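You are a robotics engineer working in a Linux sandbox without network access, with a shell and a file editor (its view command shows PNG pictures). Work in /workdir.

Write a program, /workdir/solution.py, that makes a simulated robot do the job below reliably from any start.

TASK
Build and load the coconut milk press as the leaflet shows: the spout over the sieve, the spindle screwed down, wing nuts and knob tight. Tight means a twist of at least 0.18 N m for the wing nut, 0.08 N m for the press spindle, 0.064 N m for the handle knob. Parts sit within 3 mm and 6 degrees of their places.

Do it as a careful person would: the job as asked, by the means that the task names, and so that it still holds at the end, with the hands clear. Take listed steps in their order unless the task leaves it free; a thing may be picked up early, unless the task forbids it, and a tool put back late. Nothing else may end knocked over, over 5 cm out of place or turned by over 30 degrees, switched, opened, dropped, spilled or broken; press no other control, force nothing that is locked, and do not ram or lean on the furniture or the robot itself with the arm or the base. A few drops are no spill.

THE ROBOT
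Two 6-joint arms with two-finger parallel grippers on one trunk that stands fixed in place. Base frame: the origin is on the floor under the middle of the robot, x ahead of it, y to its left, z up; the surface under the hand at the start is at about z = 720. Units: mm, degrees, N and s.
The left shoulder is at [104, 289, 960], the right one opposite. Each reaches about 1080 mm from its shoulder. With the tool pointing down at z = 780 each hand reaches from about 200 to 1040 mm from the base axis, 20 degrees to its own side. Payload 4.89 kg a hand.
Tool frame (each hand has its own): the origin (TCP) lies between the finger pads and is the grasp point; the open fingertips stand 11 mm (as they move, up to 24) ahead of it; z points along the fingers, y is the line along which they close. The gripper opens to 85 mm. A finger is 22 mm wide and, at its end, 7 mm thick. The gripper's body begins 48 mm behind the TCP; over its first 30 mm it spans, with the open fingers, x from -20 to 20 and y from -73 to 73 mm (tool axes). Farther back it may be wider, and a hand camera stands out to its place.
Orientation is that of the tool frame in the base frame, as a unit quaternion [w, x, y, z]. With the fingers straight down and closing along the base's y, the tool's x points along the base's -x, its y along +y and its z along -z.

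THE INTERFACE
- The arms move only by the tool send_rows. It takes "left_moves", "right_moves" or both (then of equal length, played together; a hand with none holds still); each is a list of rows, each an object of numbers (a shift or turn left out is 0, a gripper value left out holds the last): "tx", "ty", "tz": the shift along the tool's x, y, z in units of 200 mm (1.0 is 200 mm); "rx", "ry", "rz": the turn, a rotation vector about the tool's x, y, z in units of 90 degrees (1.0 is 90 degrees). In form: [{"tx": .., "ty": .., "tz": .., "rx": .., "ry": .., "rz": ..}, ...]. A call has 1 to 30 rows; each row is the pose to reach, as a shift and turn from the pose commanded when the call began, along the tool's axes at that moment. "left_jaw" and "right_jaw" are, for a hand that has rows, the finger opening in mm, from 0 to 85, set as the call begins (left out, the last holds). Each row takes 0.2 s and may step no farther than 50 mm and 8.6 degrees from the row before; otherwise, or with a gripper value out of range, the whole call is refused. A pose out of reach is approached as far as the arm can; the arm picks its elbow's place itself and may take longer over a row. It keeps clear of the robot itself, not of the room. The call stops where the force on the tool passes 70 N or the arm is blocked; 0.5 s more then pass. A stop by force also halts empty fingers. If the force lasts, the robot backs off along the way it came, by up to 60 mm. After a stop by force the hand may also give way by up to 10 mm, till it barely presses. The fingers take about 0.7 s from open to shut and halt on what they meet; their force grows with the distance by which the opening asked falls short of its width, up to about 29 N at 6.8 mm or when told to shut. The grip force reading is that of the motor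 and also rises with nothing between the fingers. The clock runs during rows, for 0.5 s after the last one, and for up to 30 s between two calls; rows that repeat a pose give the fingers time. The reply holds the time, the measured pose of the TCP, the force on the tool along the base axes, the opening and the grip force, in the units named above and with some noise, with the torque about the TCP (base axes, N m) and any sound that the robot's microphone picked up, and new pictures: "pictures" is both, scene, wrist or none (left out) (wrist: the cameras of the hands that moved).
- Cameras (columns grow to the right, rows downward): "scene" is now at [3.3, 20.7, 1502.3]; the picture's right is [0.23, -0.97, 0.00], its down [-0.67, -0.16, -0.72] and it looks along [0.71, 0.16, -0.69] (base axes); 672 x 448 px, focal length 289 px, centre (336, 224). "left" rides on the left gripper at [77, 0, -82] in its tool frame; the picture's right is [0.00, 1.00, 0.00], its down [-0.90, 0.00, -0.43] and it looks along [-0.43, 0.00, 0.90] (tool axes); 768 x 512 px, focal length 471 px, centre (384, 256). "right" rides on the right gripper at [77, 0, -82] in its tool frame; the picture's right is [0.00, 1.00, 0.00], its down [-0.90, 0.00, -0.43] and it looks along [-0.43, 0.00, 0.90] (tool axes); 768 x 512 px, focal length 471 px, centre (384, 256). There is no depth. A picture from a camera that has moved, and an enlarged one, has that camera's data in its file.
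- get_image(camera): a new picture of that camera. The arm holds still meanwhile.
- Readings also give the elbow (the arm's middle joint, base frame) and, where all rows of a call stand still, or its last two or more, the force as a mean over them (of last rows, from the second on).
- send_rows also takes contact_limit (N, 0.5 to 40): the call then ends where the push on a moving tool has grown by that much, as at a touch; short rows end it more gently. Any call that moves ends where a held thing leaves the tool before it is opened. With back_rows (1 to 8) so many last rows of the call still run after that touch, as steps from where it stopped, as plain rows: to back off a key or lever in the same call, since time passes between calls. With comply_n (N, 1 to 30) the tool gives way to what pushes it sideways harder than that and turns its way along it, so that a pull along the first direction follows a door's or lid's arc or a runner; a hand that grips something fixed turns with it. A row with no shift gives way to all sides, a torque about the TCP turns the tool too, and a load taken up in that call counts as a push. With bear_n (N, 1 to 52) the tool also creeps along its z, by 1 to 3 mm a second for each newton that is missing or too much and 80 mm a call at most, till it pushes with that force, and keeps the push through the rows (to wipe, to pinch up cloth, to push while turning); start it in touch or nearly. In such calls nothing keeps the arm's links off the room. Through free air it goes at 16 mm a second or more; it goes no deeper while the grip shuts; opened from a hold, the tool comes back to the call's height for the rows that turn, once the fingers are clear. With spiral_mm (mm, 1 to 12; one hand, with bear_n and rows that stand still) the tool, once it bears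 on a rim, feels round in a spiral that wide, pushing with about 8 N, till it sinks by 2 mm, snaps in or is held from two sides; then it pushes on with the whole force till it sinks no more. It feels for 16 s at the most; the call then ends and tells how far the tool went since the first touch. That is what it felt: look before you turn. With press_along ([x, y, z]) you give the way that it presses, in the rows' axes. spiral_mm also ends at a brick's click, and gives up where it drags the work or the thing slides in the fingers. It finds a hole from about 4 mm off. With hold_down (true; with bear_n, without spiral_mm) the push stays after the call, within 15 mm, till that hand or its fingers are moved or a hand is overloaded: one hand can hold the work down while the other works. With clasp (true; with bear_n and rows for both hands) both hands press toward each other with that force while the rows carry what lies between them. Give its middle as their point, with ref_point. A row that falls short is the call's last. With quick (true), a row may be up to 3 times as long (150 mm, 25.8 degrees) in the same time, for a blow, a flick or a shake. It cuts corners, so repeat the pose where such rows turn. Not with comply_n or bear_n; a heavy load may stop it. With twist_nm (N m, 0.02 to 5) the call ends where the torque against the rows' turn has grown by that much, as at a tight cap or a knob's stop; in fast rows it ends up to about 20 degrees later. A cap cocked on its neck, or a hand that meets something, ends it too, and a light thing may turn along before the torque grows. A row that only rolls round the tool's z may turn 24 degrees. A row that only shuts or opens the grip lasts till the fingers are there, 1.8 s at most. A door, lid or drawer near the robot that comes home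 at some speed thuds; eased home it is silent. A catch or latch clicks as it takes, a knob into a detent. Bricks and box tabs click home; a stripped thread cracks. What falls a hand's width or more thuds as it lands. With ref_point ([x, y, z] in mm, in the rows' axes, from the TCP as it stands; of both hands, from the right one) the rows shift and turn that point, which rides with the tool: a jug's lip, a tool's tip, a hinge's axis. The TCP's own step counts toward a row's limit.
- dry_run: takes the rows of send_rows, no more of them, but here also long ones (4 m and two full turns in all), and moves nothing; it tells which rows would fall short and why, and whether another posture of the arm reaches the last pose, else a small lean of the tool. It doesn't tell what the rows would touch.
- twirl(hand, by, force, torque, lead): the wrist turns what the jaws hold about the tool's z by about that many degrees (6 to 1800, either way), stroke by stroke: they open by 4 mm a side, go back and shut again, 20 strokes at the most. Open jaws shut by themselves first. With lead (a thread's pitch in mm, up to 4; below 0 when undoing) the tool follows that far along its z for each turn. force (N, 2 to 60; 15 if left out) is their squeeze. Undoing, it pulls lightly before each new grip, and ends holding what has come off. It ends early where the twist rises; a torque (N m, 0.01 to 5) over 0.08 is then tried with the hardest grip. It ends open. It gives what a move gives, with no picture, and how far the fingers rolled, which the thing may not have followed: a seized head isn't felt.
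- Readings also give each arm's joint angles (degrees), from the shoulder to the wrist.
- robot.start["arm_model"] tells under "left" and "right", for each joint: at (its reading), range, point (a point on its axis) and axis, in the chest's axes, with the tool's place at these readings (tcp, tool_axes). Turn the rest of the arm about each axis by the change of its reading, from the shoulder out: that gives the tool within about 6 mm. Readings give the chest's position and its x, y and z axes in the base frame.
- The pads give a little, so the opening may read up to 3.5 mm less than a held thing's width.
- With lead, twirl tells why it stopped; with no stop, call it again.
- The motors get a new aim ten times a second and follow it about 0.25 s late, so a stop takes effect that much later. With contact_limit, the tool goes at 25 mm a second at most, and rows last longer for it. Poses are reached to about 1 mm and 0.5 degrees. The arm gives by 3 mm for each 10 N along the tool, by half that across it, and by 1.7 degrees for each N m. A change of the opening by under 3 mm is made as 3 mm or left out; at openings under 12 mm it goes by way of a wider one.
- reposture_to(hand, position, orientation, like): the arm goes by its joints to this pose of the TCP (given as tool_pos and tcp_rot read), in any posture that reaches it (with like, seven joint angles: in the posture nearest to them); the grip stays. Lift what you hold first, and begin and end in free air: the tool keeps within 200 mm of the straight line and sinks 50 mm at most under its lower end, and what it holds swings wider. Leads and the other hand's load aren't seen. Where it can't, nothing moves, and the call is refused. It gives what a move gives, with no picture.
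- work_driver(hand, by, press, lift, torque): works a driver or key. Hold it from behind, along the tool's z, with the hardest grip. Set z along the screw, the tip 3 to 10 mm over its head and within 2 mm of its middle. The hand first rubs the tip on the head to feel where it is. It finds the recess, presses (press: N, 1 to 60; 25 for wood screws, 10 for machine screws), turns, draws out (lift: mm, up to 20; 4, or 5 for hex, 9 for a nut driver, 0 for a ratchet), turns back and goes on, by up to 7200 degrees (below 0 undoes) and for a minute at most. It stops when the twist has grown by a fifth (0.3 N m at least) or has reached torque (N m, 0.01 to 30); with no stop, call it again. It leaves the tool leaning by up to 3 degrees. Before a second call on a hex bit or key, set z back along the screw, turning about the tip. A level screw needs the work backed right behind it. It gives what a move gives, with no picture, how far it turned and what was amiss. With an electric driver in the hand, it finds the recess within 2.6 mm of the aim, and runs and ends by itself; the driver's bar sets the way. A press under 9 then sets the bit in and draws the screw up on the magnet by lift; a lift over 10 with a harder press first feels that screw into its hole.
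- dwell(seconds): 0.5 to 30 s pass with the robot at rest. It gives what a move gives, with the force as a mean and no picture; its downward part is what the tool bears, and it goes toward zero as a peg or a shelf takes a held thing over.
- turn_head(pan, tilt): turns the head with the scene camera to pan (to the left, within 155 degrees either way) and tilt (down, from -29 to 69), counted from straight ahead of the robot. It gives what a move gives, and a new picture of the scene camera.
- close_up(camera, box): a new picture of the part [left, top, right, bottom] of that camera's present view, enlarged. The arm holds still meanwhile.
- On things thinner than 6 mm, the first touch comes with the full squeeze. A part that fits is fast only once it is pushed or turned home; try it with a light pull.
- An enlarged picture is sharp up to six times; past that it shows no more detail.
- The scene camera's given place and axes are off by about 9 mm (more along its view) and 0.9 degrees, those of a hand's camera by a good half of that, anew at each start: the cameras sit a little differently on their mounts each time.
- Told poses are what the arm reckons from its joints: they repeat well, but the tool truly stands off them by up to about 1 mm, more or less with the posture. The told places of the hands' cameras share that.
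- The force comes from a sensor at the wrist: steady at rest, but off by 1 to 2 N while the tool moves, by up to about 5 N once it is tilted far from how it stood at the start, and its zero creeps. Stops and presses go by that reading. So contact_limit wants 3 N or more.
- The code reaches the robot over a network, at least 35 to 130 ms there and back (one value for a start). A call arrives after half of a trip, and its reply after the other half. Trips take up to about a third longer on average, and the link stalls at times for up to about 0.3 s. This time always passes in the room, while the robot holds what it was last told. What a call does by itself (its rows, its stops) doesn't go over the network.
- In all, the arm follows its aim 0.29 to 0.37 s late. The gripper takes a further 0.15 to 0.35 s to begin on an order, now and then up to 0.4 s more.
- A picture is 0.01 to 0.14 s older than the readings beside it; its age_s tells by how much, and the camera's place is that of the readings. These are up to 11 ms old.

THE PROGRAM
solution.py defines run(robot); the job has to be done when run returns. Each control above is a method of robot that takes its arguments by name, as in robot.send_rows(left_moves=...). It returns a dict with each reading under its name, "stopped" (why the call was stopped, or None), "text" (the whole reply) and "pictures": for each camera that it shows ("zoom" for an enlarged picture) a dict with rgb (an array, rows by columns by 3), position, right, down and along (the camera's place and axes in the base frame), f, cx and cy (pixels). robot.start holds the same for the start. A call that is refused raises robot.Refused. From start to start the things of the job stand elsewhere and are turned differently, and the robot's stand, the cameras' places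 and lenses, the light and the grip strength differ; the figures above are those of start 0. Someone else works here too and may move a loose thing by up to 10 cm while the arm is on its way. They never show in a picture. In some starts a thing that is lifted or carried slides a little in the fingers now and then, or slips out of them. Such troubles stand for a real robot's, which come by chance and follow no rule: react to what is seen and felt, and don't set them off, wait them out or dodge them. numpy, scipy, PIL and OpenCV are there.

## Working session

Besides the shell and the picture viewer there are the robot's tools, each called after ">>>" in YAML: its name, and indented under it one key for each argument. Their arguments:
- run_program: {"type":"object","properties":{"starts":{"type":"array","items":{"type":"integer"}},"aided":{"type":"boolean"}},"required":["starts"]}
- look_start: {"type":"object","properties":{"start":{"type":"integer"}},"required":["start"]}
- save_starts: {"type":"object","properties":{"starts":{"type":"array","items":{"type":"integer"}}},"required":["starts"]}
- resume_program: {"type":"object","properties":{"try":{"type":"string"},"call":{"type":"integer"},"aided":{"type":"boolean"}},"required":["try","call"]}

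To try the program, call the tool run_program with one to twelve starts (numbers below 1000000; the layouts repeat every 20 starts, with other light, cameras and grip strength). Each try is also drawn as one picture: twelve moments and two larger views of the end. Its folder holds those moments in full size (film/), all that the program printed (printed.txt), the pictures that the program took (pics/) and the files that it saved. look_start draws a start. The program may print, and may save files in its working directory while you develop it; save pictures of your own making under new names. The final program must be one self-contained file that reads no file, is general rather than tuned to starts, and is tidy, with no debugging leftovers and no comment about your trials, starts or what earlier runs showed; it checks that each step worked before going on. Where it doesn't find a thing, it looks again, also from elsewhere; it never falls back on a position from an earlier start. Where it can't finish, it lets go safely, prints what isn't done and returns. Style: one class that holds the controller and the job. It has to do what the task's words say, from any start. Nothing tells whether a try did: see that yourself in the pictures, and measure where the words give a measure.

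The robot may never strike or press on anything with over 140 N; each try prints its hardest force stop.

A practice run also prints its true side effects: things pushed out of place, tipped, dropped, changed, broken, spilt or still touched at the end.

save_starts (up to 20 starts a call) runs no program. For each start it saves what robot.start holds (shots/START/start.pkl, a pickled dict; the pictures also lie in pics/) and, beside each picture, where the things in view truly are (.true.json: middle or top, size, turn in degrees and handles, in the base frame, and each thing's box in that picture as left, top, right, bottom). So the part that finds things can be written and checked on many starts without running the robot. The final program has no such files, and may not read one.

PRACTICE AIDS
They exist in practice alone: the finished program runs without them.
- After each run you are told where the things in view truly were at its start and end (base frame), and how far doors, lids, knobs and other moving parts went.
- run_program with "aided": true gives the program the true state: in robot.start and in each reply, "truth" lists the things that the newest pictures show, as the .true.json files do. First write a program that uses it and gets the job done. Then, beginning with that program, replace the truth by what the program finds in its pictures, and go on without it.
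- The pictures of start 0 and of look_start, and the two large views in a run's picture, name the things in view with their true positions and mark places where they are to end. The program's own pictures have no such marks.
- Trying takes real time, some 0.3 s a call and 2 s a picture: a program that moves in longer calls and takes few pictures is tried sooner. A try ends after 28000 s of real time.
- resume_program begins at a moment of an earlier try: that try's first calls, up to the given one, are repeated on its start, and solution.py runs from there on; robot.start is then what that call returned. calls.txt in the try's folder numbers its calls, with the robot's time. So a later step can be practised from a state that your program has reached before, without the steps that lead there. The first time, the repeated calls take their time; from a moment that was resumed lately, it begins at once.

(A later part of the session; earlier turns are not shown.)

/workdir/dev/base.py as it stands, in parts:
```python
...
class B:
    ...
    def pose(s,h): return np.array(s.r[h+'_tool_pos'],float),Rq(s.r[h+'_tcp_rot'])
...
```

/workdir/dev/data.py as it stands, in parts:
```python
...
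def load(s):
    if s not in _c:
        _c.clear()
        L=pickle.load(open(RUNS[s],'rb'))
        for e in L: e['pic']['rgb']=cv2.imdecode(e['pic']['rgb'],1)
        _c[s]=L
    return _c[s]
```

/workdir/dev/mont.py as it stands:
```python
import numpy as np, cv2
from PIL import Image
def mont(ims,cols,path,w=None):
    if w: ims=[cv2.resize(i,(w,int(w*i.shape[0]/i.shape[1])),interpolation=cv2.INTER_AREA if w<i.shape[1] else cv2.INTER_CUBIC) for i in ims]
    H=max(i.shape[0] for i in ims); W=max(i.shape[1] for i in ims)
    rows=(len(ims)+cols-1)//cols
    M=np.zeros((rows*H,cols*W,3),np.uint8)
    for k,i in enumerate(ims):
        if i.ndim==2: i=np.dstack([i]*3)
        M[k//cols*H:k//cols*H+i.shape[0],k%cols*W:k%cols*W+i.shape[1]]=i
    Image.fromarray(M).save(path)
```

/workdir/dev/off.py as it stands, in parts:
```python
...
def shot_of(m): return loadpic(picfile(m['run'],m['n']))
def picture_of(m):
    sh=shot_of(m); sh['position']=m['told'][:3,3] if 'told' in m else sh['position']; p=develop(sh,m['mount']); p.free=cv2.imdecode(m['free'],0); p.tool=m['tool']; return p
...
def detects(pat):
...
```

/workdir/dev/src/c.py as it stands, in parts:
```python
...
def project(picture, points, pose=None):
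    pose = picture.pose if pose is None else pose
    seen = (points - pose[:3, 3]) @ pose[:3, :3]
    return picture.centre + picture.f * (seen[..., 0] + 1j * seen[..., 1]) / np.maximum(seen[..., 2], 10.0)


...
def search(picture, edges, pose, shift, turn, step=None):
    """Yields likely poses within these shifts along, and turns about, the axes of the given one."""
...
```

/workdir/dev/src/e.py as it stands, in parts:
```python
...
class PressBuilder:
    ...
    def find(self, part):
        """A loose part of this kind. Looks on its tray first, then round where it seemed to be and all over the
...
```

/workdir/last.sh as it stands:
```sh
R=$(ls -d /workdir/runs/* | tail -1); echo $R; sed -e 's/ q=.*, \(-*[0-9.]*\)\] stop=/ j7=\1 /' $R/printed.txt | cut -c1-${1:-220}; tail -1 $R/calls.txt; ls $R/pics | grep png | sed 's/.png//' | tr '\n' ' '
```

View /workdir/runs/046_start163/film.png

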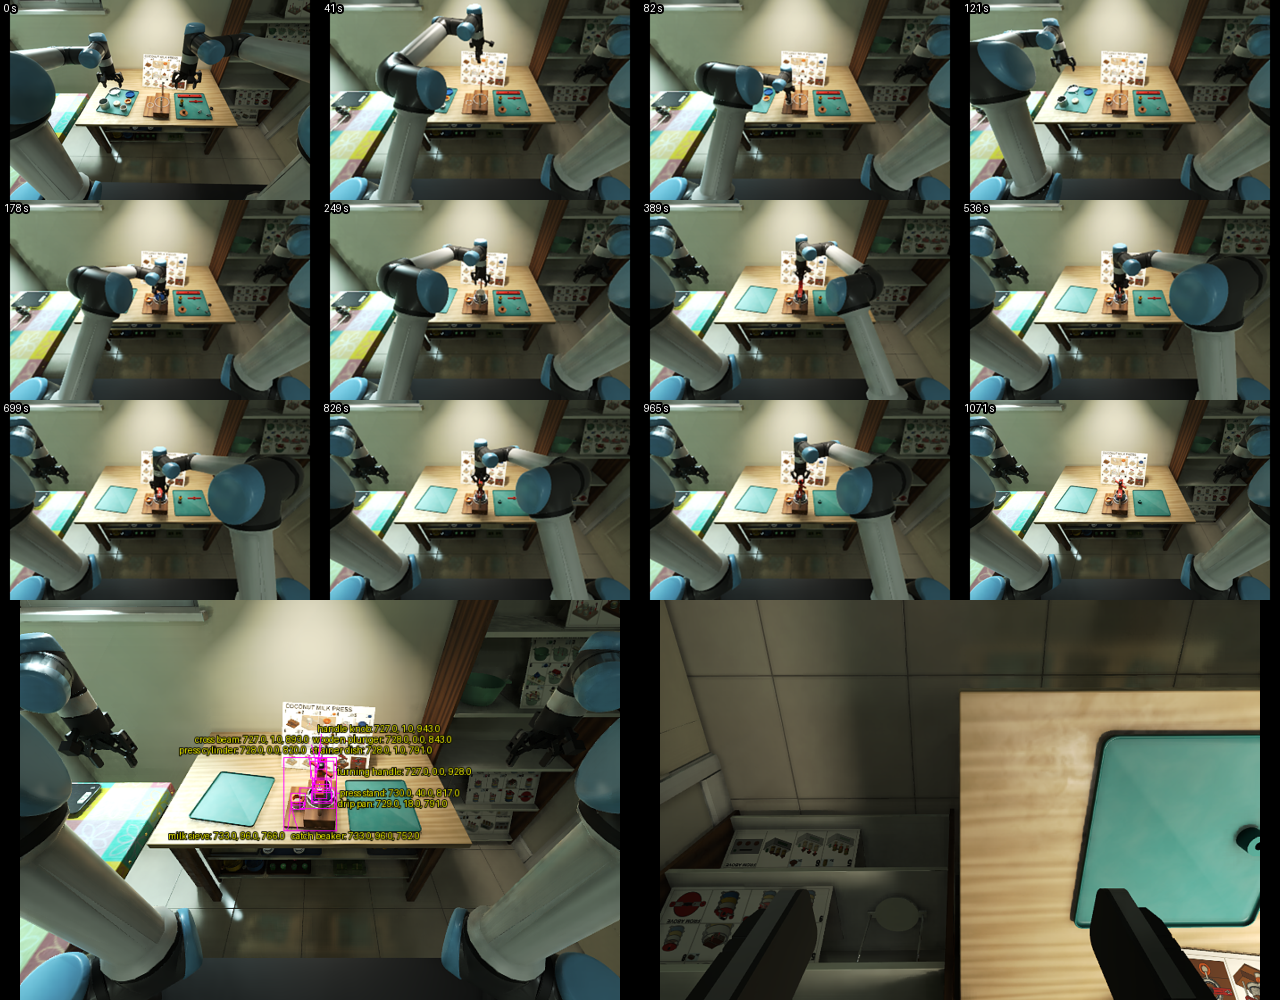

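```bash
cd /workdir; for s in 160 165 171; do echo == $s; n=$(grep -n '!!' runs/046_start$s/log.txt | head -1 | cut -d: -f1); sed -n "$((n-22)),$((n+14))p" runs/046_start$s/log.txt | cut -c1-230; done
```

```text
== 160
 492  870.4  CHECK right turning handle
 492  870.4   INSPECT right turning handle
 493  870.4    > get_image right
 493  870.4    FOLLOW_STAND
 493  870.4    stand True (792.0 114.2 720.0 y-176.0 t0.0) sup 0.71 TRUE (792.8 114.1 720.0 y-176.0 t0.0) tilt 0
 494  870.4    > close_up right
 494  870.4    measure turning handle  exp (790.6 114.0 923.0 y-10.8 t0.0) got (791.2 113.9 923.0 y-11.1 t0.0) sup 0.86 TRUE (792.0 114.0 923.0 y-11.0 t0.0) tilt 0
 494  870.4 DO handle knob
 494  870.4  FETCH handle knob
 494  870.4   FIND
 494  870.4    SURVEY right
 495  875.8     > r 21 {'right_jaw': 85.0} [705.3 -133.1 1031.1] j7=0 w=85.0 F[-0.2 0.2 0.2] T[-0.01 -0.01 -0.02] 
 496  875.8     > get_image right
 496  875.8    loose knob (797.7 104.8 778.0 y-0.0 t0.0) tray (745.5 -123.9 720.0 y-86.2 t0.0)
 496  875.8   found handle knob rest 0 (797.7 104.8 778.0 y-0.0 t0.0) margin 0.01 TRUE (626.0 -219.0 724.0 y118.0 t0.0) tilt 0
 496  875.8   PICK_UP handle knob
 496  875.8    APPROACH handle knob
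 496  875.8   SHIFT handle knob
 496  875.8    PICK_UP handle knob
 496  875.8     APPROACH handle knob
 496  875.8   DRAG_CLEAR handle knob
 496  875.8    APPROACH handle knob
 496  875.8   !! fetch no hand can get at it
 496  875.8  !! do no hand can get at it
 496  875.8 CLEAR_HANDS
 496  875.8 DO handle knob
 496  875.8  FETCH handle knob
 496  875.8   FIND
 496  875.8    SURVEY right
 497  880.3     > r 2 {'right_jaw': 85.0} [704.3 -133.0 1031.5] j7=0 w=85.0 F[0.0 -0.1 0.1] T[0.04 0.00 -0.02] 
 498  880.3     > get_image right
 498  880.3    loose knob (797.7 104.8 778.0 y-0.0 t0.0) tray (745.6 -124.0 720.0 y-86.2 t0.0)
 498  880.3    SURVEY right
 499  885.0     > r 18 {'right_jaw': 85.0} [771.2 -90.2 1031.6] j7=142 w=85.0 F[-0.9 0.0 0.2] T[-0.02 -0.14 -0.01] 
 500  885.0     > get_image right
 500  885.0    loose knob (624.9 -220.0 724.0 y-0.0 t0.0) tray (746.2 -124.3 720.0 y-86.2 t0.0)
 500  885.0   found handle knob rest 0 (624.9 -220.0 724.0 y-0.0 t0.0) margin 0.43 TRUE (626.0 -219.0 724.0 y118.0 t0.0) tilt 0
== 165
 125  212.8    > get_image left
 125  212.8    FOLLOW_STAND
 125  212.8    stand True (816.1 108.0 720.0 y164.8 t0.0) sup 0.69 TRUE (815.6 108.4 720.0 y165.0 t0.0) tilt 0
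 126  212.8    > close_up left
 126  212.8    measure press cylinder  exp (816.2 107.5 787.0 y-45.2 t0.0) got (816.1 107.5 787.0 y-45.2 t0.0) sup 0.65 TRUE (816.0 108.0 787.0 y-130.0 t0.0) tilt 0
 126  212.8 DO coconut bundle
 126  212.8  FETCH coconut bundle
 126  212.8   FIND
 126  212.8    SURVEY left
 127  216.2     > l 10 {'left_jaw': 85.0} [713.8 462.6 1030.5] j7=-0 w=85.3 F[0.0 0.0 -0.2] T[-0.01 -0.03 -0.01] 
 128  216.2     > get_image left
 128  216.2    loose bundle (704.9 465.5 724.0 y-0.0 t0.0) tray (753.8 473.7 720.0 y-85.0 t0.0)
 128  216.2   found coconut bundle rest 0 (704.9 465.5 724.0 y-0.0 t0.0) margin 0.44 TRUE (705.0 465.0 724.0 y-85.0 t0.0) tilt 0
 128  216.2   PICK_UP coconut bundle
 128  216.2    APPROACH coconut bundle
 129  219.1     > l 6 {'left_jaw': 65.6} [704.4 466.7 815.3] j7=-1 w=66.4 F[0.1 0.0 0.9] T[0.01 0.01 0.00] 
 130  219.1     > close_up left
 130  219.1     measure coconut bundle  exp (704.9 465.5 724.0 y-0.0 t0.0) got (705.3 465.4 724.0 y-0.0 t0.0) sup 0.72 TRUE (705.0 465.0 724.0 y-85.0 t0.0) tilt 0
 131  220.6    > l 2  [705.5 465.5 785.8] j7=-1 w=66.4 F[0.0 0.6 0.4] T[-0.08 -0.01 0.02] 
 132  223.2    > l 9 {'contact_limit': 4} [705.7 465.5 760.2] j7=-1 w=66.4 F[0.3 0.3 0.5] T[-0.04 0.04 0.01] 
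 133  224.5    > l 1 {'left_jaw': 52.0} [705.7 465.5 760.2] j7=-1 w=52.4 F[0.3 0.2 0.7] T[-0.04 0.04 0.01] 
 134  225.9    > l 1 {'left_jaw': 65.6} [705.7 465.5 760.2] j7=-1 w=66.4 F[-0.4 0.1 0.7] T[-0.02 -0.06 0.00] 
 134  225.9    !! pick_up the fingers did not close on it
 134  225.9   !! fetch the fingers did not close on it
 134  225.9  !! do the fingers did not close on it
 134  225.9 CLEAR_HANDS
 135  228.5  > l 9 {'contact_limit': 9} [705.4 465.1 799.9] j7=-1 w=66.4 F[-0.3 0.2 -0.5] T[-0.03 -0.06 -0.03] 
 135  228.5 DO coconut bundle
 135  228.5  FETCH coconut bundle
 135  228.5   FIND
 135  228.5    SURVEY left
 136  230.6     > l 7 {'left_jaw': 85.0} [714.3 463.3 1031.0] j7=-0 w=85.3 F[-0.4 0.3 -0.3] T[-0.05 -0.05 -0.01] 
 137  230.6     > get_image left
 137  230.6    loose bundle (668.5 392.2 724.0 y-0.0 t0.0) tray (754.3 473.5 720.0 y-84.9 t0.0)
 137  230.6   found coconut bundle rest 0 (668.5 392.2 724.0 y-0.0 t0.0) margin 0.45 TRUE (668.0 392.0 724.0 y-86.0 t0.0) tilt 0
 137  230.6   PICK_UP coconut bundle
 137  230.6    APPROACH coconut bundle
== 171
 147  253.9    stand True (760.3 -9.8 720.0 y-96.2 t0.0) sup 0.70 TRUE (759.8 -9.2 720.0 y-96.0 t0.0) tilt 0
 148  253.9    > close_up left
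 148  253.9    measure coconut bundle  exp (760.8 -10.0 786.8 y-36.2 t0.0) got (760.9 -10.0 786.8 y-36.2 t0.0) sup 0.66 TRUE (760.0 -9.0 787.0 y-138.0 t0.0) tilt 0
 148  253.9 DO plunger
 148  253.9  FETCH plunger
 148  253.9   FIND
 148  253.9    SURVEY right
 148  253.9     PARK left
 149  258.7      > l 17 {'left_jaw': 85.0} [557.0 558.8 1078.7] j7=-31 w=85.1 F[0.1 -0.5 0.4] T[0.07 0.03 0.00] 
 150  261.2     > r 8 {'right_jaw': 85.0} [668.1 -290.8 1031.6] j7=0 w=85.1 F[0.9 -0.3 -0.3] T[0.04 0.11 0.00] 
 151  261.2     > get_image right
 151  261.2    loose beam (815.6 -284.3 724.0 y-87.6 t0.0) plunger (617.2 -217.2 724.0 y-0.0 t0.0) nut (710.8 -253.6 724.0 y0.5 t0.0) spindle (701.9 -203.9 724.0 y-25.7 t0.0) knob (620.4 -362.8 724.0 y-0.0 t0.0) handle (759.0 -347
 151  261.2   found wooden plunger rest 0 (617.2 -217.2 724.0 y-0.0 t0.0) margin 0.40 TRUE (617.0 -218.0 724.0 y-88.0 t0.0) tilt 0
 151  261.2   PICK_UP wooden plunger
 151  261.2    APPROACH wooden plunger
 152  266.2     > r 7 {'right_jaw': 32.0} [616.3 -217.4 823.6] j7=7 w=32.3 F[0.5 -0.5 0.6] T[0.06 0.06 0.00] 
 153  266.2     > close_up right
 153  266.2     measure wooden plunger  exp (617.2 -217.2 724.0 y-0.0 t0.0) got (617.0 -217.9 725.1 y0.0 t0.1) sup 0.86 TRUE (617.0 -218.0 724.0 y-88.0 t0.0) tilt 0
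 154  267.7    > r 2  [617.0 -218.7 794.5] j7=7 w=32.3 F[0.0 -0.3 0.6] T[0.05 -0.01 0.00] 
 155  269.9    > r 7 {'contact_limit': 4} [617.1 -217.7 776.9] j7=7 w=32.3 F[0.4 -0.3 -0.1] T[0.04 0.04 0.00] 
 156  271.4    > r 1 {'right_jaw': 15.0} [617.2 -217.7 776.9] j7=7 w=15.2 F[0.3 -0.1 0.2] T[0.01 0.04 0.01] 
 157  273.2    > r 1 {'right_jaw': 32.0} [617.2 -217.7 776.9] j7=7 w=32.3 F[0.3 -0.1 0.1] T[0.02 0.03 0.00] 
 157  273.2    !! pick_up the fingers did not close on it
 157  273.2   !! fetch the fingers did not close on it
 157  273.2  !! do the fingers did not close on it
 157  273.2 CLEAR_HANDS
 158  275.8  > r 9 {'contact_limit': 9} [617.0 -217.7 817.2] j7=7 w=32.3 F[0.4 0.0 -0.1] T[0.00 0.05 -0.02] 
 158  275.8 DO plunger
 158  275.8  FETCH plunger
 158  275.8   FIND
 158  275.8    SURVEY right
 159  278.0     > r 7 {'right_jaw': 85.0} [666.7 -290.4 1031.8] j7=-0 w=85.1 F[0.0 -0.6 -0.3] T[0.09 -0.02 -0.01] 
 160  278.0     > get_image right
 160  278.0    loose beam (815.3 -284.4 724.0 y-87.7 t0.0) nut (710.7 -253.8 724.0 y0.8 t0.0) plunger (632.6 -312.0 724.0 y-0.0 t0.0) spindle (701.9 -204.0 724.0 y-25.7 t0.0) knob (620.4 -362.7 724.0 y-0.0 t0.0) handle (758.4 -347
 160  278.0   found wooden plunger rest 0 (632.6 -312.0 724.0 y-0.0 t0.0) margin 0.35 TRUE (632.0 -312.0 724.0 y-68.0 t0.0) tilt 0
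 160  278.0   PICK_UP wooden plunger
 160  278.0    APPROACH wooden plunger
```

```bash
cd /workdir; for s in 163 164 168 171; do grep "measure wing nut" runs/046_start$s/log.txt | grep -E "exp \([0-9. -]+ 90[0-2]\." | cut -c1-170; done; echo; grep -h "tight (" runs/046_start16[0-3]/log.txt | cut -c1-140 | head -24; echo; for d in runs/03[34]_* runs/04[126]_*; do grep -H -E "slipped|shifted" $d/printed.txt; done | sed 's/runs\///; s/\/printed.txt//' | awk -F: '{print $1, $2}' | sort -k2 | awk '{$1=$1};1' | column -c 200
```

```text
 312  512.1    measure wing nut  exp (815.7 -4.4 900.8 y-25.4 t0.0) got (817.1 -5.3 903.2 y1.0 t2.1) sup 0.82 TRUE (816.0 -5.0 901.0 y-178.0 t0.0) tilt 0
 438  709.6    measure wing nut  exp (639.6 5.6 901.3 y-27.3 t0.0) got (640.4 4.9 902.9 y-0.6 t1.8) sup 0.82 TRUE (640.0 6.0 901.0 y-0.0 t0.0) tilt 0
 308  551.6    measure wing nut  exp (664.4 -39.1 901.0 y-26.9 t0.0) got (664.6 -39.2 902.0 y-0.3 t2.1) sup 0.84 TRUE (665.0 -39.0 901.0 y-180.0 t0.0) tilt 0
 427  773.6    measure wing nut  exp (838.4 -5.6 900.5 y-7.6 t0.0) got (838.6 -5.6 900.5 y-2.8 t0.0) sup 0.85 TRUE (838.0 -5.0 901.0 y178.0 t0.0) tilt 0
 288  486.9    measure wing nut  exp (856.8 36.6 902.1 y14.1 t0.0) got (856.8 36.4 902.1 y-1.8 t0.0) sup 0.78 TRUE (857.0 36.0 901.0 y-1.0 t0.0) tilt 0
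 394  662.1    measure wing nut  exp (887.3 -137.9 901.1 y-42.6 t0.0) got (887.3 -138.1 901.1 y-16.3 t0.0) sup 0.78 TRUE (886.0 -137.0 901.0 y164.0 t0.0) tilt 0
 320  565.1    measure wing nut  exp (769.2 79.2 900.9 y-28.2 t0.0) got (769.2 78.8 900.9 y-0.3 t0.0) sup 0.80 TRUE (769.0 79.0 901.0 y-0.0 t0.0) tilt 0
 441  776.5    measure wing nut  exp (750.4 -95.4 901.0 y134.4 t0.0) got (750.4 -95.2 901.0 y162.6 t0.0) sup 0.78 TRUE (750.0 -96.0 901.0 y-17.0 t0.0) tilt 0

 276  474.6   tight (np.float64(-4.021327437705054), np.True_) felt [0.00 0.01] [0.15 0.21 0.22 0.26 0.29 0.36 -0.01]
 392  679.9   tight (np.float64(158.13858526464207), np.True_) felt [-0.01 0.00] [0.17 0.19 0.21 0.26 0.29 0.31 -0.00]
 470  830.1   tight (np.float64(130.81216429735252), np.True_) felt [-0.00 0.02] [0.13 0.14 0.17 0.15 0.15 0.32 -0.00]
 573 1026.5   tight (np.float64(134.94549629550744), np.True_) felt [0.00 0.00] [0.11 0.12 0.11 0.13 0.13 0.21 0.00]
 273  475.7   tight (np.float64(141.5601287392419), np.True_) felt [0.03 0.01] [0.18 0.19 0.26 0.24 0.30 0.33 0.02]
 377  669.0   tight (np.float64(-21.81880445910525), np.False_) felt [0.04 0.02] [0.14 0.18 0.18 0.22 0.27 0.28 0.03]
 393  690.2   tight (np.float64(153.43676652781082), np.True_) felt [0.04 0.04] [0.24 0.37 0.03]
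 461  835.0   tight (np.float64(169.3176192813348), np.True_) felt [0.02 0.02] [0.16 0.17 0.18 0.18 0.18 0.25 0.02]
 548  999.8   tight (np.float64(171.44328331760937), np.True_) felt [0.02 0.01] [0.13 0.15 0.14 0.13 0.13 0.18 0.02]
 321  547.9   tight (np.float64(9.257578621264543), np.False_) felt [-0.00 0.02] [0.07 0.14 0.20 0.22 0.19 0.22 -0.00]
 337  566.5   tight (np.float64(1.4466997318750145), np.True_) felt [0.01 0.01] [0.20 0.30 0.40 0.01]
 461  783.2   tight (np.float64(-21.45860653521075), np.False_) felt [-0.01 -0.00] [-0.02 -0.05 0.06 0.12 0.20 0.25 0.01]
 476  802.6   tight (np.float64(-26.67584206191148), np.True_) felt [-0.00 -0.00] [0.23 0.31 -0.00]
 558  963.5   tight (np.float64(139.09557535363325), np.True_) felt [0.02 0.02] [0.15 0.16 0.15 0.16 0.15 0.44 -0.00]
 659 1157.7   tight (np.float64(137.88885975634236), np.True_) felt [0.01 0.01] [0.10 0.11 0.13 0.14 0.14 0.41 0.01]
 293  490.5   tight (np.float64(-19.929929013711302), np.False_) felt [0.00 -0.01] [0.08 0.12 0.16 0.15 0.20 0.22 -0.00]
 308  508.7   tight (np.float64(154.6056963109856), np.True_) felt [-0.00 -0.02] [0.21 0.34 0.02]
 419  687.8   tight (np.float64(-22.515090877098714), np.False_) felt [0.03 -0.02] [0.09 0.12 0.12 0.17 0.22 0.23 -0.01]
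 434  706.2   tight (np.float64(152.74020221058933), np.True_) felt [-0.00 0.01] [0.27 0.34 0.02]
 514  853.6   tight (np.float64(160.85701731086007), np.True_) felt [-0.00 -0.01] [0.14 0.14 0.13 0.15 0.16 0.40 -0.01]
 628 1061.0   tight (np.float64(168.97062307467684), np.True_) felt [0.00 -0.00] [0.11 0.12 0.11 0.12 0.13 0.42 0.01]
bash: column: command not found
```

```bash
cd /workdir; cat > dev/t_margin.py <<'E'
import re,glob,collections,numpy as np
D=collections.defaultdict(list)
for f in glob.glob('/workdir/runs/04[1-6]_*/log.txt'):
    for l in open(f):
        m=re.search(r'found (.*) rest (\d+) \((\S+) (\S+) (\S+) .*margin (\S+) ?(TRUE \((\S+) (\S+) (\S+) .*tilt (\S+))?',l)
        if m:
            ok=m[7] and np.hypot(float(m[3])-float(m[8]),float(m[4])-float(m[9]))<12
            D[m[1],int(m[2])>0,bool(ok)].append(float(m[6]))
for k in sorted(D):
    v=np.sort(D[k]); print(k,len(v),v[:8], 'max',v[-1])
E
python3 dev/t_margin.py; cat dev/t_lost.py
```

```text
('catch beaker', False, True) 60 [0.13 0.14 0.16 0.19 0.2  0.2  0.2  0.22] max 0.43
('catch beaker', True, True) 2 [0.45 0.5 ] max 0.5
('coconut bundle', False, False) 5 [0.01 0.03 0.05 0.11 0.21] max 0.21
('coconut bundle', False, True) 51 [0.36 0.38 0.41 0.42 0.42 0.44 0.44 0.44] max 0.57
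('coconut bundle', True, False) 1 [0.25] max 0.25
('cross beam', False, False) 1 [0.06] max 0.06
('cross beam', False, True) 56 [0.21 0.25 0.4  0.4  0.41 0.41 0.43 0.43] max 0.52
('cross beam', True, False) 3 [0.18 0.46 0.53] max 0.53
('cross beam', True, True) 1 [0.38] max 0.38
('drip pan', False, False) 1 [0.09] max 0.09
('drip pan', False, True) 54 [0.02 0.1  0.11 0.12 0.12 0.15 0.15 0.15] max 0.34
('drip pan', True, False) 6 [0.14 0.14 0.2  0.22 0.25 0.48] max 0.48
('drip pan', True, True) 2 [0.43 0.54] max 0.54
('handle knob', False, False) 4 [0.01 0.01 0.09 0.24] max 0.24
('handle knob', False, True) 47 [0.03 0.04 0.04 0.04 0.06 0.07 0.09 0.17] max 0.49
('milk sieve', False, False) 1 [0.01] max 0.01
('milk sieve', False, True) 60 [0.33 0.33 0.34 0.34 0.34 0.34 0.34 0.35] max 0.49
('milk sieve', True, False) 3 [0.34 0.39 0.46] max 0.46
('milk sieve', True, True) 2 [0.42 0.47] max 0.47
('press cylinder', False, True) 50 [0.28 0.3  0.32 0.34 0.34 0.34 0.34 0.35] max 0.49
('press cylinder', True, False) 2 [0.36 0.41] max 0.41
('press spindle', False, False) 2 [0.01 0.02] max 0.02
('press spindle', False, True) 43 [0.09 0.18 0.19 0.19 0.21 0.21 0.21 0.21] max 0.32
('press spindle', True, False) 29 [0.02 0.02 0.04 0.04 0.06 0.06 0.06 0.07] max 0.32
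('press spindle', True, True) 8 [0.12 0.12 0.22 0.24 0.27 0.28 0.35 0.37] max 0.37
('strainer dish', False, True) 54 [0.01 0.04 0.06 0.06 0.08 0.1  0.1  0.1 ] max 0.34
('strainer dish', True, False) 1 [0.] max 0.0
('strainer dish', True, True) 5 [0.03 0.12 0.12 0.31 0.32] max 0.32
('turning handle', False, True) 44 [0.19 0.2  0.22 0.22 0.23 0.23 0.24 0.24] max 0.39
('wing nut', False, False) 23 [0.   0.01 0.01 0.01 0.01 0.01 0.01 0.01] max 0.14
('wing nut', False, True) 127 [0.01 0.12 0.13 0.13 0.14 0.15 0.16 0.18] max 0.42
('wooden plunger', False, False) 3 [0.11 0.18 0.24] max 0.24
('wooden plunger', False, True) 47 [0.28 0.28 0.28 0.29 0.29 0.3  0.3  0.3 ] max 0.42
('wooden plunger', True, True) 1 [0.31] max 0.31
from off import *
import re
CASES=[('044_start145',(809,432,756),174,330),('044_start145',(777,7,735),417,600),('044_start148',(779,-289,734),489,570),('044_start148',(803,-120,747),576,730),
('044_start149',(879,-302,731),400,550),('044_start149',(806,-145,738),558,700),('044_start152',(754,-255,732),330,500),('044_start152',(912,-296,738),507,670),
('044_start153',(772,104,739),107,240),('044_start153',(752,-191,727),320,470),('043_start144',(716,-116,741),300,440),('043_start142',(721,278,729),570,700)]
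if __name__=='__main__':
  ims=[]
  for run,pos,a,b in CASES:
    d='/workdir/runs/'+run
    ns=[int(l.split()[0]) for l in open(d+'/log.txt') if ('> get_image' in l) and a<int(l.split()[0])<b]
    best=None
    for n in ns[:14]:
        sh=json.load(open(picfile(d,n)[:-4]+'.json')); sh['rgb']=np.zeros((512,768,3)); p=camera_of(sh)
        px=project(p,np.array([pos],float))[0]; dist=norm(p.pose[:3,3]-pos)
        if 90<px.real<680 and 60<px.imag<330:
            c=dist+300*(1-(p.pose[2,3]-pos[2])/dist)
            if best is None or c<best[0]: best=(c,n,px)
    if best is None: continue
    c,n,px=best; im=loadpic(picfile(d,n))['rgb']
    im=cv2.getRectSubPix(im,(200,150),(px.real,px.imag)); im=cv2.resize(im,None,fx=2.2,fy=2.2,interpolation=cv2.INTER_CUBIC)
    cv2.putText(im,run[-3:]+':%d'%n,(5,24),0,.8,(255,255,0),2); ims.append(im)
  mont(ims,4,'/workdir/v/a.png',w=440)
```

```bash
cd /workdir; for d in runs/03[34]_* runs/04[126]_*; do grep -H -E "slipped|shifted" $d/printed.txt; done | sed 's/runs\///; s/\/printed.txt:/ /; s/: it.*//' | awk '{r=$1; $1=""; a[$0]=a[$0]" "r} END{for(k in a) print k":"a[k]}' | sed 's/_start/:/g'; ls -d runs/03[34]_* runs/04[126]_* | wc -l; echo; for d in runs/03[34]_* runs/04[126]_*; do if ! grep -q "built and loaded" $d/printed.txt; then echo "$d: $(tail -3 $d/printed.txt | tr '\n' '|' | cut -c1-200)"; fi; done; cat dev/exp_path.py; cat dev/off.py
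```

```text
 turning handle: 041:82 042:159 046:163 046:163
 coconut bundle: 046:162
 first wing nut: 042:132
 press cylinder: 041:85 042:124
 catch beaker: 034:82
 press spindle: 041:124 042:132
 strainer dish: 033:70 041:88 042:157
 plunger: 034:80 041:136
54

runs/034_start82: catch beaker: it is not to be seen|catch beaker: it is not where it was seen|Not done: catch beaker, milk sieve, drip pan, strainer dish, press cylinder, coconut bundle, plunger, cross beam, first win
runs/034_start85: first wing nut: the fingers did not close on it|first wing nut: the fingers did not close on it|Not done: first wing nut, second wing nut, press spindle, turning handle, handle knob|
runs/034_start88: drip pan: it is not to be seen|drip pan: it is not to be seen|Not done: drip pan, strainer dish, press cylinder, coconut bundle, plunger, cross beam, first wing nut, second wing nut, press spindle, tu
runs/041_start124: press spindle: it does not go into its place|press spindle: it is not where it was seen|Not done: press spindle, turning handle, handle knob|
runs/041_start132: press spindle: it binds after 4.3 turns|press spindle: it binds after 4.5 turns|Not done: press spindle, turning handle, handle knob|
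runs/042_start157: strainer dish: no hand can get at it|strainer dish: it is not to be seen|Not done: strainer dish, press cylinder, coconut bundle, plunger, cross beam, first wing nut, second wing nut, press spindle, t


_S.rng = None
_hover0 = PressBuilder.hover
_S.dropped = set()
def _hover(self, arm, step, turn):
    if _S.rng is None:
        _S.rng = np.random.default_rng(int(abs(self.stand[0, 3]) * 100))
    if step.name not in _S.dropped:
        _S.dropped.add(step.name)
        if _S.rng.random() < 0.7:
            send0 = self.send
            def send(arm, poses, jaw=None, **o):
                if arm.held and len(poses) > 4:
                    k = int(_S.rng.integers(2, min(8, len(poses) - 2)))
                    del self.send
                    send0(arm, poses[:k])
                    held, arm.held = arm.held, None
                    send0(arm, poses[k:k + 4], min(held.way.open + 3, 85))
                    print('DROP', step.name, 'row', k, 'of', len(poses), 'at', self.tool(arm)[:3, 3].round(), 'call', _S.n)
                    raise RuntimeError('it slipped out of the fingers')
                return send0(arm, poses, jaw, **o)
            self.send = send
    _hover0(self, arm, step, turn)
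PressBuilder.hover = _hover
def _screw(self, arm, step):
    if step.part is SPINDLE:
        return _screw0(self, arm, step)
    self.built[step.name].turned = 400
_screw0 = PressBuilder.screw_down
PressBuilder.screw_down = _screw
def _exp_run(self):
    self.prepare()
    for step in STEPS:
        if step.base and step.base not in self.built:
            continue
        if step.name == 'plunger' and 'coconut bundle' not in self.built or 'nut' in step.name and 'wing' in step.name and 'cross beam' not in self.built:
            continue
        ok = self.persist(step.name, lambda slack: self.do(step, slack))
        if not ok:
            print('FAILED', step.name, [(t['centre'], t['tilt']) for t in _S.truth if t['name'] == _name(step.part)])
            self.built.pop(step.name, None)
            self.persist('clear', lambda _: self.clear_hands())
    self.park_both()
PressBuilder.run = _exp_run
import time,pickle,sys,glob,json
exec(''.join(open(f'/workdir/dev/src/{k}.py').read() for k in 'abcde'))
from mont import mont
NM={'catch beaker':BEAKER,'milk sieve':SIEVE,'drip pan':PAN,'strainer dish':DISH,'press cylinder':CYLINDER,'coconut bundle':BUNDLE,'wooden plunger':PLUNGER,'cross beam':BEAM,'turning handle':HANDLE,'wing nut':NUT,'press spindle':SPINDLE,'handle knob':KNOB,'press stand':STAND}
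def loadpic(f):
    j=dict(json.load(open(f[:-4]+'.json'))); j['rgb']=cv2.imread(f)[...,::-1].copy(); return j
def records(pat):
    for run in sorted(glob.glob(f'/workdir/runs/{pat}*')):
        try: f=open(run+'/measures.pkl','rb')
        except OSError: continue
        while True:
            try: m=pickle.load(f)
            except EOFError: break
            m['run']=run; m['id']=run.split('/')[-1].replace('_start','/')+':%d'%m['n']
            if m['edges'].shape[1]==9: m['edges']=np.c_[m['edges'],np.zeros(len(m['edges']))]
            m['true']=None
            if m['truth']:
                t=min(m['truth'],key=lambda t:norm(np.array(t['centre'][:2])-m['expected'][:2,3]))
                m['true']=level(*t['centre'][:2],t['foot_top_z'][0],t['yaw'])@level(0,17 if t['name']=='drip pan' else 0); m['tilt']=t.get('tilt',0)
            m.setdefault('kind','held' if len(m['a'])>2 else 'stand' if m['a'][0][2]==8 else 'hover')
            yield m
_IDX={}
def picfile(run,n):
    if run not in _IDX:
        ns=[int(l.split()[0]) for l in open(run+'/log.txt') if any('> '+k in l for k in ('get_image','close_up','turn_head'))]
        fs=sorted((f for f in glob.glob(run+'/pics/*.png') if '/000_' not in f),key=lambda f:int(f.split('/')[-1].split('_')[0]))
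        _IDX[run]=dict(zip(ns,fs))
        if len(ns)!=len(fs): print('count',run,len(ns),len(fs))
    return _IDX[run][n]
def shot_of(m): return loadpic(picfile(m['run'],m['n']))
def picture_of(m):
    sh=shot_of(m); sh['position']=m['told'][:3,3] if 'told' in m else sh['position']; p=develop(sh,m['mount']); p.free=cv2.imdecode(m['free'],0); p.tool=m['tool']; return p
def over(m,p,edges,pose,txt='',gamma=1):
    im=(255*(shot_of(m)['rgb']/255.)**gamma).astype(np.uint8)
    px,_,sh,_=trace(p,outline(edges_at(edges,pose),p.pose[:3,3]))
    for q in px[sh]: cv2.circle(im,(int((q.real-.5)*16),int((q.imag-.5)*16)),20,(0,255,0),-1,cv2.LINE_AA,4)
    im=im[::-1,::-1].copy(); cv2.putText(im,m['id']+' '+txt,(5,28),0,1,(255,255,0),2); return im
def detects(pat):
    for run in sorted(glob.glob(f'/workdir/runs/{pat}*')):
        try: f=open(run+'/detects.pkl','rb')
        except OSError: continue
        while True:
            try: m=pickle.load(f)
            except EOFError: break
            m['run']=run; m['id']=run.split('/')[-1].replace('_start','/')+':%d'%m['n']
            m['trues']=[level(*t['centre'][:2],t['foot_top_z'][0],t['yaw'])@level(0,{'drip pan':17,'press stand':40}.get(t['name'],0)) for t in m['truth']]
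            yield m
def fallen_pics(pat='03[5-9]'):
    for run in sorted(glob.glob(f'/workdir/runs/{pat}*')):
        try: f=open(run+'/fallen.pkl','rb')
        except OSError: continue
        while True:
            try: m=pickle.load(f)
            except EOFError: break
            m['run']=run; m['id']=run.split('/')[-1].replace('_start','/')+':%d'%m['n']
            yield m
```

```bash
cd /workdir/dev; python3 t_lost.py
```

```text
(no output)
```

View /workdir/v/a.png

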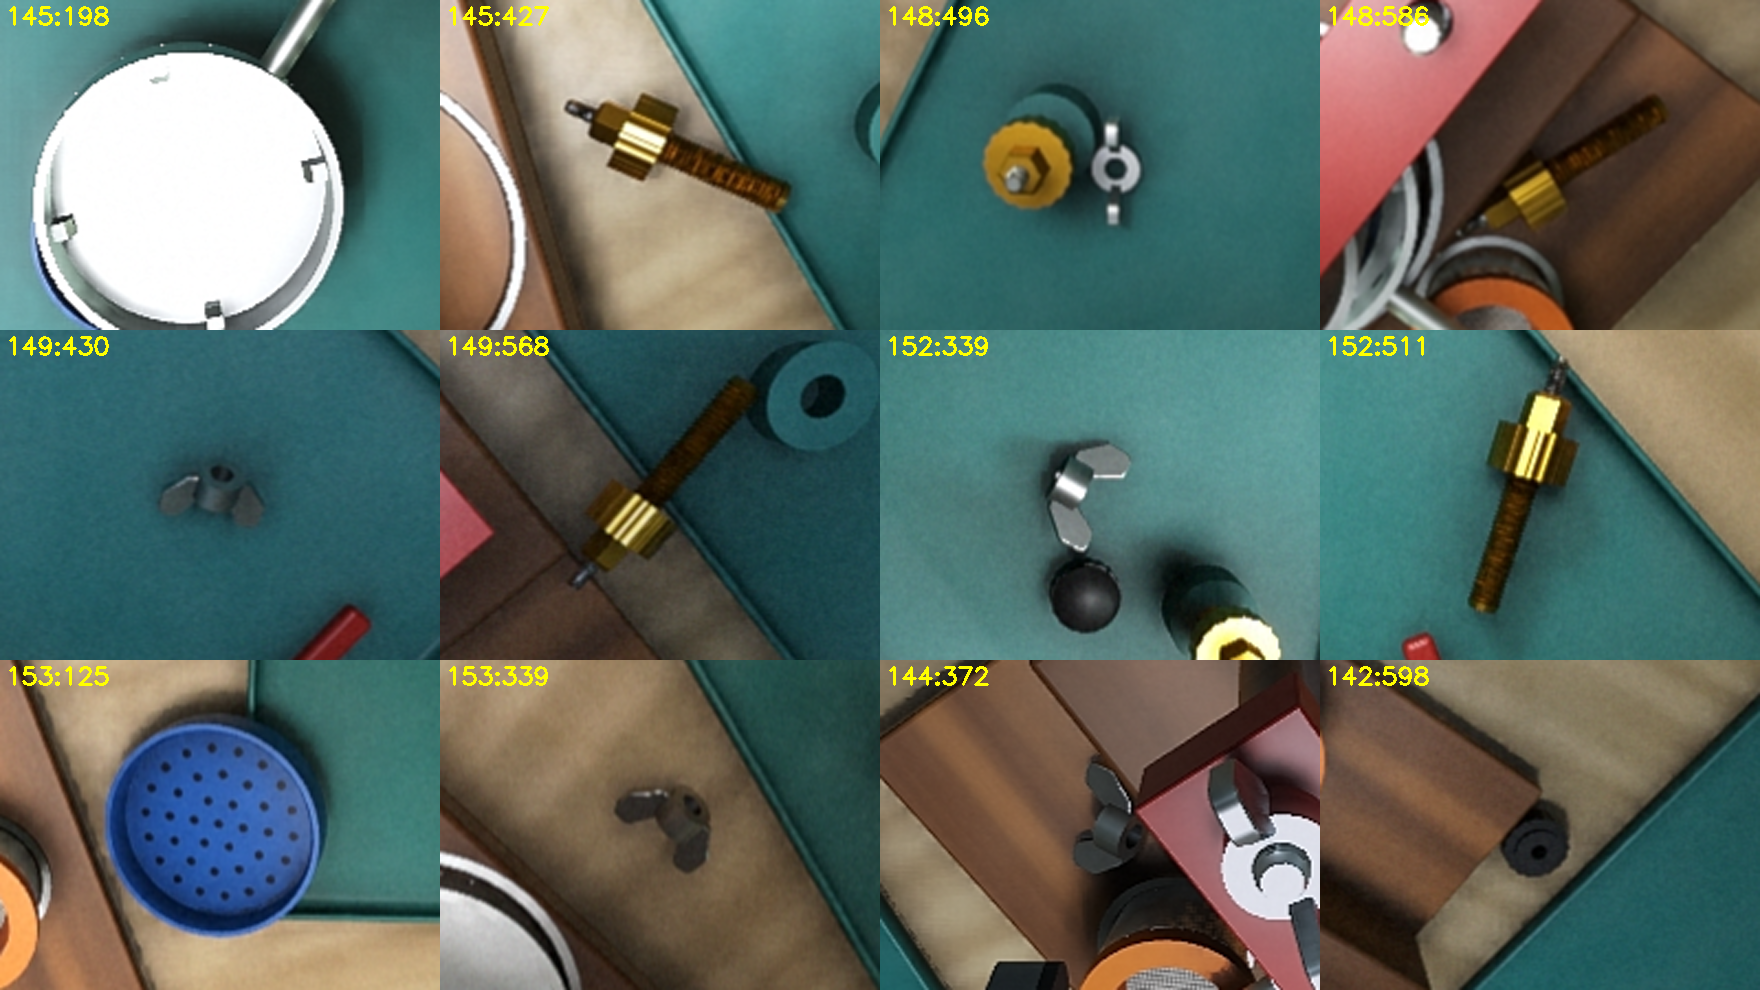

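```bash
cd /workdir; grep -il "crack" runs/*/log.txt runs/*/calls.txt 2>/dev/null | head; grep -ho -iE "(sound|hear)[^|]*" runs/04[1-6]*/log.txt | sed 's/[0-9.]\+/N/g' | sort | uniq -c | sort -rn | head; cat > dev/t_peak.py <<'E'
import re,glob,collections,numpy as np,sys
D=collections.defaultdict(list)
for f in glob.glob('/workdir/runs/%s_*/log.txt'%sys.argv[1]):
    step=None
    for l in open(f):
        m=re.search(r' SCREW_DOWN \w+ (.*)',l)
        if m: step=m[1].split()[-1]
        m=re.search(r'tight \(.*True.*\] \[(.*)\]',l)
        if m: D[step].append(max(map(float,m[1].split())))
for k in D: print(k,len(D[k]),np.sort(D[k]))
E
python3 dev/t_peak.py '04[26]'; python3 - <<'E'
import re,glob
for f in sorted(glob.glob('/workdir/runs/03[34]_*/log.txt')+glob.glob('/workdir/runs/04[126]_*/log.txt')):
    L=open(f).read().split('\n')
    for i,l in enumerate(L):
        if '!!' in l and 'slipped' in l and '!!' not in L[i-1]:
            nxt=next((x for x in L[i:] if ' found ' in x or 'measure' in x),'')
            print(f.split('/')[-2], L[i-1][:95].strip(), '||', nxt[nxt.find('TRUE'):][:60], nxt.split()[2:5])
E
```

```text
     39 heard: thud
      1 heard: thud, thud
nut 46 [0.2  0.24 0.25 0.27 0.27 0.28 0.28 0.28 0.29 0.3  0.3  0.3  0.3  0.3
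 0.31 0.31 0.31 0.31 0.32 0.32 0.32 0.32 0.33 0.33 0.33 0.33 0.33 0.33
 0.33 0.34 0.34 0.34 0.34 0.34 0.34 0.35 0.35 0.35 0.36 0.36 0.37 0.39
 0.4  0.4  0.4  0.41]
spindle 23 [0.21 0.21 0.21 0.22 0.23 0.24 0.25 0.25 0.26 0.27 0.29 0.31 0.32 0.33
 0.33 0.34 0.34 0.38 0.39 0.4  0.42 0.43 0.44]
knob 23 [0.15 0.15 0.16 0.18 0.19 0.19 0.2  0.21 0.21 0.22 0.24 0.25 0.29 0.29
 0.29 0.33 0.41 0.42 0.49 0.5  0.5  0.51 0.61]
033_start70 98  173.0   > l 10  [853.7 247.1 844.4] j7=-6 w=73.9 F[-0.1 -0.3 -0.6] T[0.04 0.00 -0.01] STO || TRUE (876.0 297.0 724.0 y-100.0 t0.0) tilt 0 ['measure', 'strainer', 'dish']
034_start80 150  259.5   > r 10  [667.0 -36.6 919.5] j7=4 w=14.8 F[0.5 0.6 -0.1] T[-0.08 0.08 -0.01] STOP || TRUE (649.0 -56.0 724.0 y-83.0 t0.0) tilt 0 ['measure', 'wooden', 'plunger']
034_start82 39   80.5   > l 11  [722.0 216.1 831.4] j7=-7 w=44.4 F[-0.5 0.4 -0.2] T[-0.07 -0.05 -0.03] ST || TRUE (690.0 277.0 717.0 y-116.0 t0.0) tilt 21 ['measure', 'catch', 'beaker']
041_start124 468  775.2   > r 12  [792.9 -260.2 980.4] j7=2 w=0.0 F[-0.6 0.1 -0.1] T[-0.01 -0.09 0.03] STOP || TRUE (720.0 -342.0 714.0 y175.0 t0.0) tilt 80 ['found', 'press', 'spindle']
041_start136 153  274.2    > r 6 {'contact_limit': 9} [647.3 -270.2 804.1] j7=2 w=16.0 F[0.2 0.3 0.0] T[-0. || TRUE (647.0 -272.0 724.0 y-79.0 t0.0) tilt 0 ['found', 'wooden', 'plunger']
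041_start82 531 1016.8   > r 30  [786.5 -189.2 995.7] j7=-74 w=0.0 F[0.4 -0.2 0.1] T[0.01 0.06 -0.02] STOP || TRUE (661.0 -207.0 724.0 y-23.0 t0.0) tilt 0 ['found', 'turning', 'handle']
041_start85 116  190.3   > l 15  [724.5 363.1 882.2] j7=2 w=64.5 F[0.5 -0.4 0.1] T[0.07 0.06 -0.01] STOP r || TRUE (708.0 465.0 724.0 y-86.0 t0.0) tilt 0 ['found', 'press', 'cylinder']
041_start88 96  166.2   > l 21  [883.1 164.2 957.2] j7=70 w=73.9 F[0.0 0.7 0.8] T[-0.06 0.01 0.01] STOP r || TRUE (886.0 182.0 724.0 y-110.0 t0.0) tilt 0 ['found', 'strainer', 'dish']
042_start124 116  192.1   > l 13  [738.2 346.0 876.7] j7=-7 w=65.3 F[-0.1 -0.5 0.7] T[0.05 0.01 -0.01] STOP || TRUE (736.0 353.0 724.0 y-103.0 t0.0) tilt 0 ['found', 'press', 'cylinder']
042_start132 213  368.1     > r 6 {'contact_limit': 9} [677.8 -286.0 787.6] j7=-36 w=0.0 F[-0.4 -0.1 0.4] T || TRUE (673.0 -289.0 724.0 y-145.0 t0.0) tilt 0 ['found', 'wing', 'nut']
042_start157 102  189.3   > l 15  [811.0 0.9 853.8] j7=-19 w=70.5 F[-0.3 0.5 0.8] T[-0.06 -0.02 0.00] STOP || TRUE (807.0 -1.0 780.0 y-123.0 t0.0) tilt 7 ['found', 'strainer', 'dish']
042_start159 514  895.6   > r 16  [732.5 -363.5 942.1] j7=-80 w=0.0 F[0.0 0.2 0.8] T[0.00 -0.04 0.02] STOP || TRUE (673.0 -338.0 724.0 y89.0 t0.0) tilt 180 ['found', 'turning', 'handle']
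046_start162 141  228.4   > l 17  [722.6 439.1 960.7] j7=2 w=51.5 F[0.1 -1.1 -0.2] T[0.17 0.02 0.01] STOP r || TRUE (720.0 454.0 724.0 y-97.0 t0.0) tilt 0 ['found', 'coconut', 'bundle']
046_start163 526  873.8    > r 6 {'contact_limit': 9} [788.1 -290.8 777.6] j7=90 w=0.0 F[-0.3 -0.1 -0.1] T[ || TRUE (788.0 -291.0 724.0 y-90.0 t0.0) tilt 0 ['found', 'turning', 'handle']
046_start163 535  890.9    > r 6 {'contact_limit': 9} [788.0 -291.7 777.4] j7=90 w=0.0 F[-0.5 0.1 -0.1] T[- || TRUE (797.0 -291.0 724.0 y-89.0 t0.0) tilt 0 ['found', 'turning', 'handle']
```

```bash
cd /workdir/dev; cat > t_nutside.py <<'E'
from off import *
ims=[]
for run,n,pos in (('044_start152',339,(754,-255,734.4)),('044_start149',430,(879,-302,731)),('044_start153',339,(752,-191,727))):
    m=next(m for m in detects(run) if m['n']==n)
    print(m['id'],[ (t['centre'],t['yaw'],t['tilt'],t['size'] if 'size' in t else None) for x in detects(run) if x['n']==n and x['name']=='wing nut' for t in x['truth']])
    p=picture_of(m); raw=shot_of(m)['rgb']
    g=np.arange(-30,30,0.1); X,Y=np.meshgrid(g,-g)
    px=project(p,np.dstack([X+pos[0],Y+pos[1],0*X+pos[2]]))
    im=cv2.remap(raw,(px.real-.5).astype(np.float32),(px.imag-.5).astype(np.float32),cv2.INTER_CUBIC)
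    im=(255*(im/255.)**0.6).astype(np.uint8)
    for k in range(0,600,50):
        im[k,::4]=(255,255,0); im[::4,k]=(255,255,0)
    print(p.pose[:3,3]-pos)
    ims.append(im)
mont(ims,3,'/workdir/v/a.png',w=600)
E
python3 t_nutside.py; cat mont.py; python3 - <<'E'
import json,glob
f=sorted(glob.glob('/workdir/shots/142/pics/*.true.json'))[0]
j=json.load(open(f))
for t in (j if isinstance(j,list) else j.get('things',j)):
    if 'nut' in t['name'] or 'knob' in t['name']: print(t)
E
```

```text
044/152:339 [([754.0, -255.0, 732.0], -31.0, 90, [38.0, 17.0, 21.0]), ([911.0, 85.0, 919.0], -141.0, 0, [38.0, 17.0, 21.0])]
[-70.98452257 -33.56862582 372.74968182]
044/149:430 [([879.0, -302.0, 731.0], -59.0, 121, [38.0, 17.0, 21.0]), ([868.0, 93.0, 919.0], -132.0, 0, [38.0, 17.0, 21.0])]
[ 22.2530805   95.72040006 379.87937008]
044/153:339 [([752.0, -191.0, 727.0], 7.0, 121, [38.0, 17.0, 21.0]), ([865.0, -80.0, 919.0], -162.0, 0, [38.0, 17.0, 21.0])]
[107.7375921   20.42208215 377.7168635 ]
import numpy as np, cv2
from PIL import Image
def mont(ims,cols,path,w=None):
    if w: ims=[cv2.resize(i,(w,int(w*i.shape[0]/i.shape[1])),interpolation=cv2.INTER_AREA if w<i.shape[1] else cv2.INTER_CUBIC) for i in ims]
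    H=max(i.shape[0] for i in ims); W=max(i.shape[1] for i in ims)
    rows=(len(ims)+cols-1)//cols
    M=np.zeros((rows*H,cols*W,3),np.uint8)
    for k,i in enumerate(ims):
        if i.ndim==2: i=np.dstack([i]*3)
        M[k//cols*H:k//cols*H+i.shape[0],k%cols*W:k%cols*W+i.shape[1]]=i
    Image.fromarray(M).save(path)
{'name': 'coconut bundle', 'centre': [722.0, 438.0, 742.0], 'size': [56.0, 56.0, 36.0], 'yaw': -95.0, 'tilt': 0, 'foot_top_z': [724.0, 760.0], 'box': [331, 228, 394, 294]}
{'name': 'wing nut', 'centre': [725.0, -140.0, 734.0], 'size': [38.0, 17.0, 21.0], 'yaw': -74.0, 'tilt': 0, 'foot_top_z': [724.0, 745.0]}
{'name': 'wing nut', 'centre': [614.0, -206.0, 734.0], 'size': [38.0, 17.0, 21.0], 'yaw': -104.0, 'tilt': 0, 'foot_top_z': [724.0, 745.0]}
{'name': 'handle knob', 'centre': [739.0, -248.0, 733.0], 'size': [26.0, 26.0, 18.0], 'yaw': -37.0, 'tilt': 0, 'foot_top_z': [724.0, 742.0]}
```

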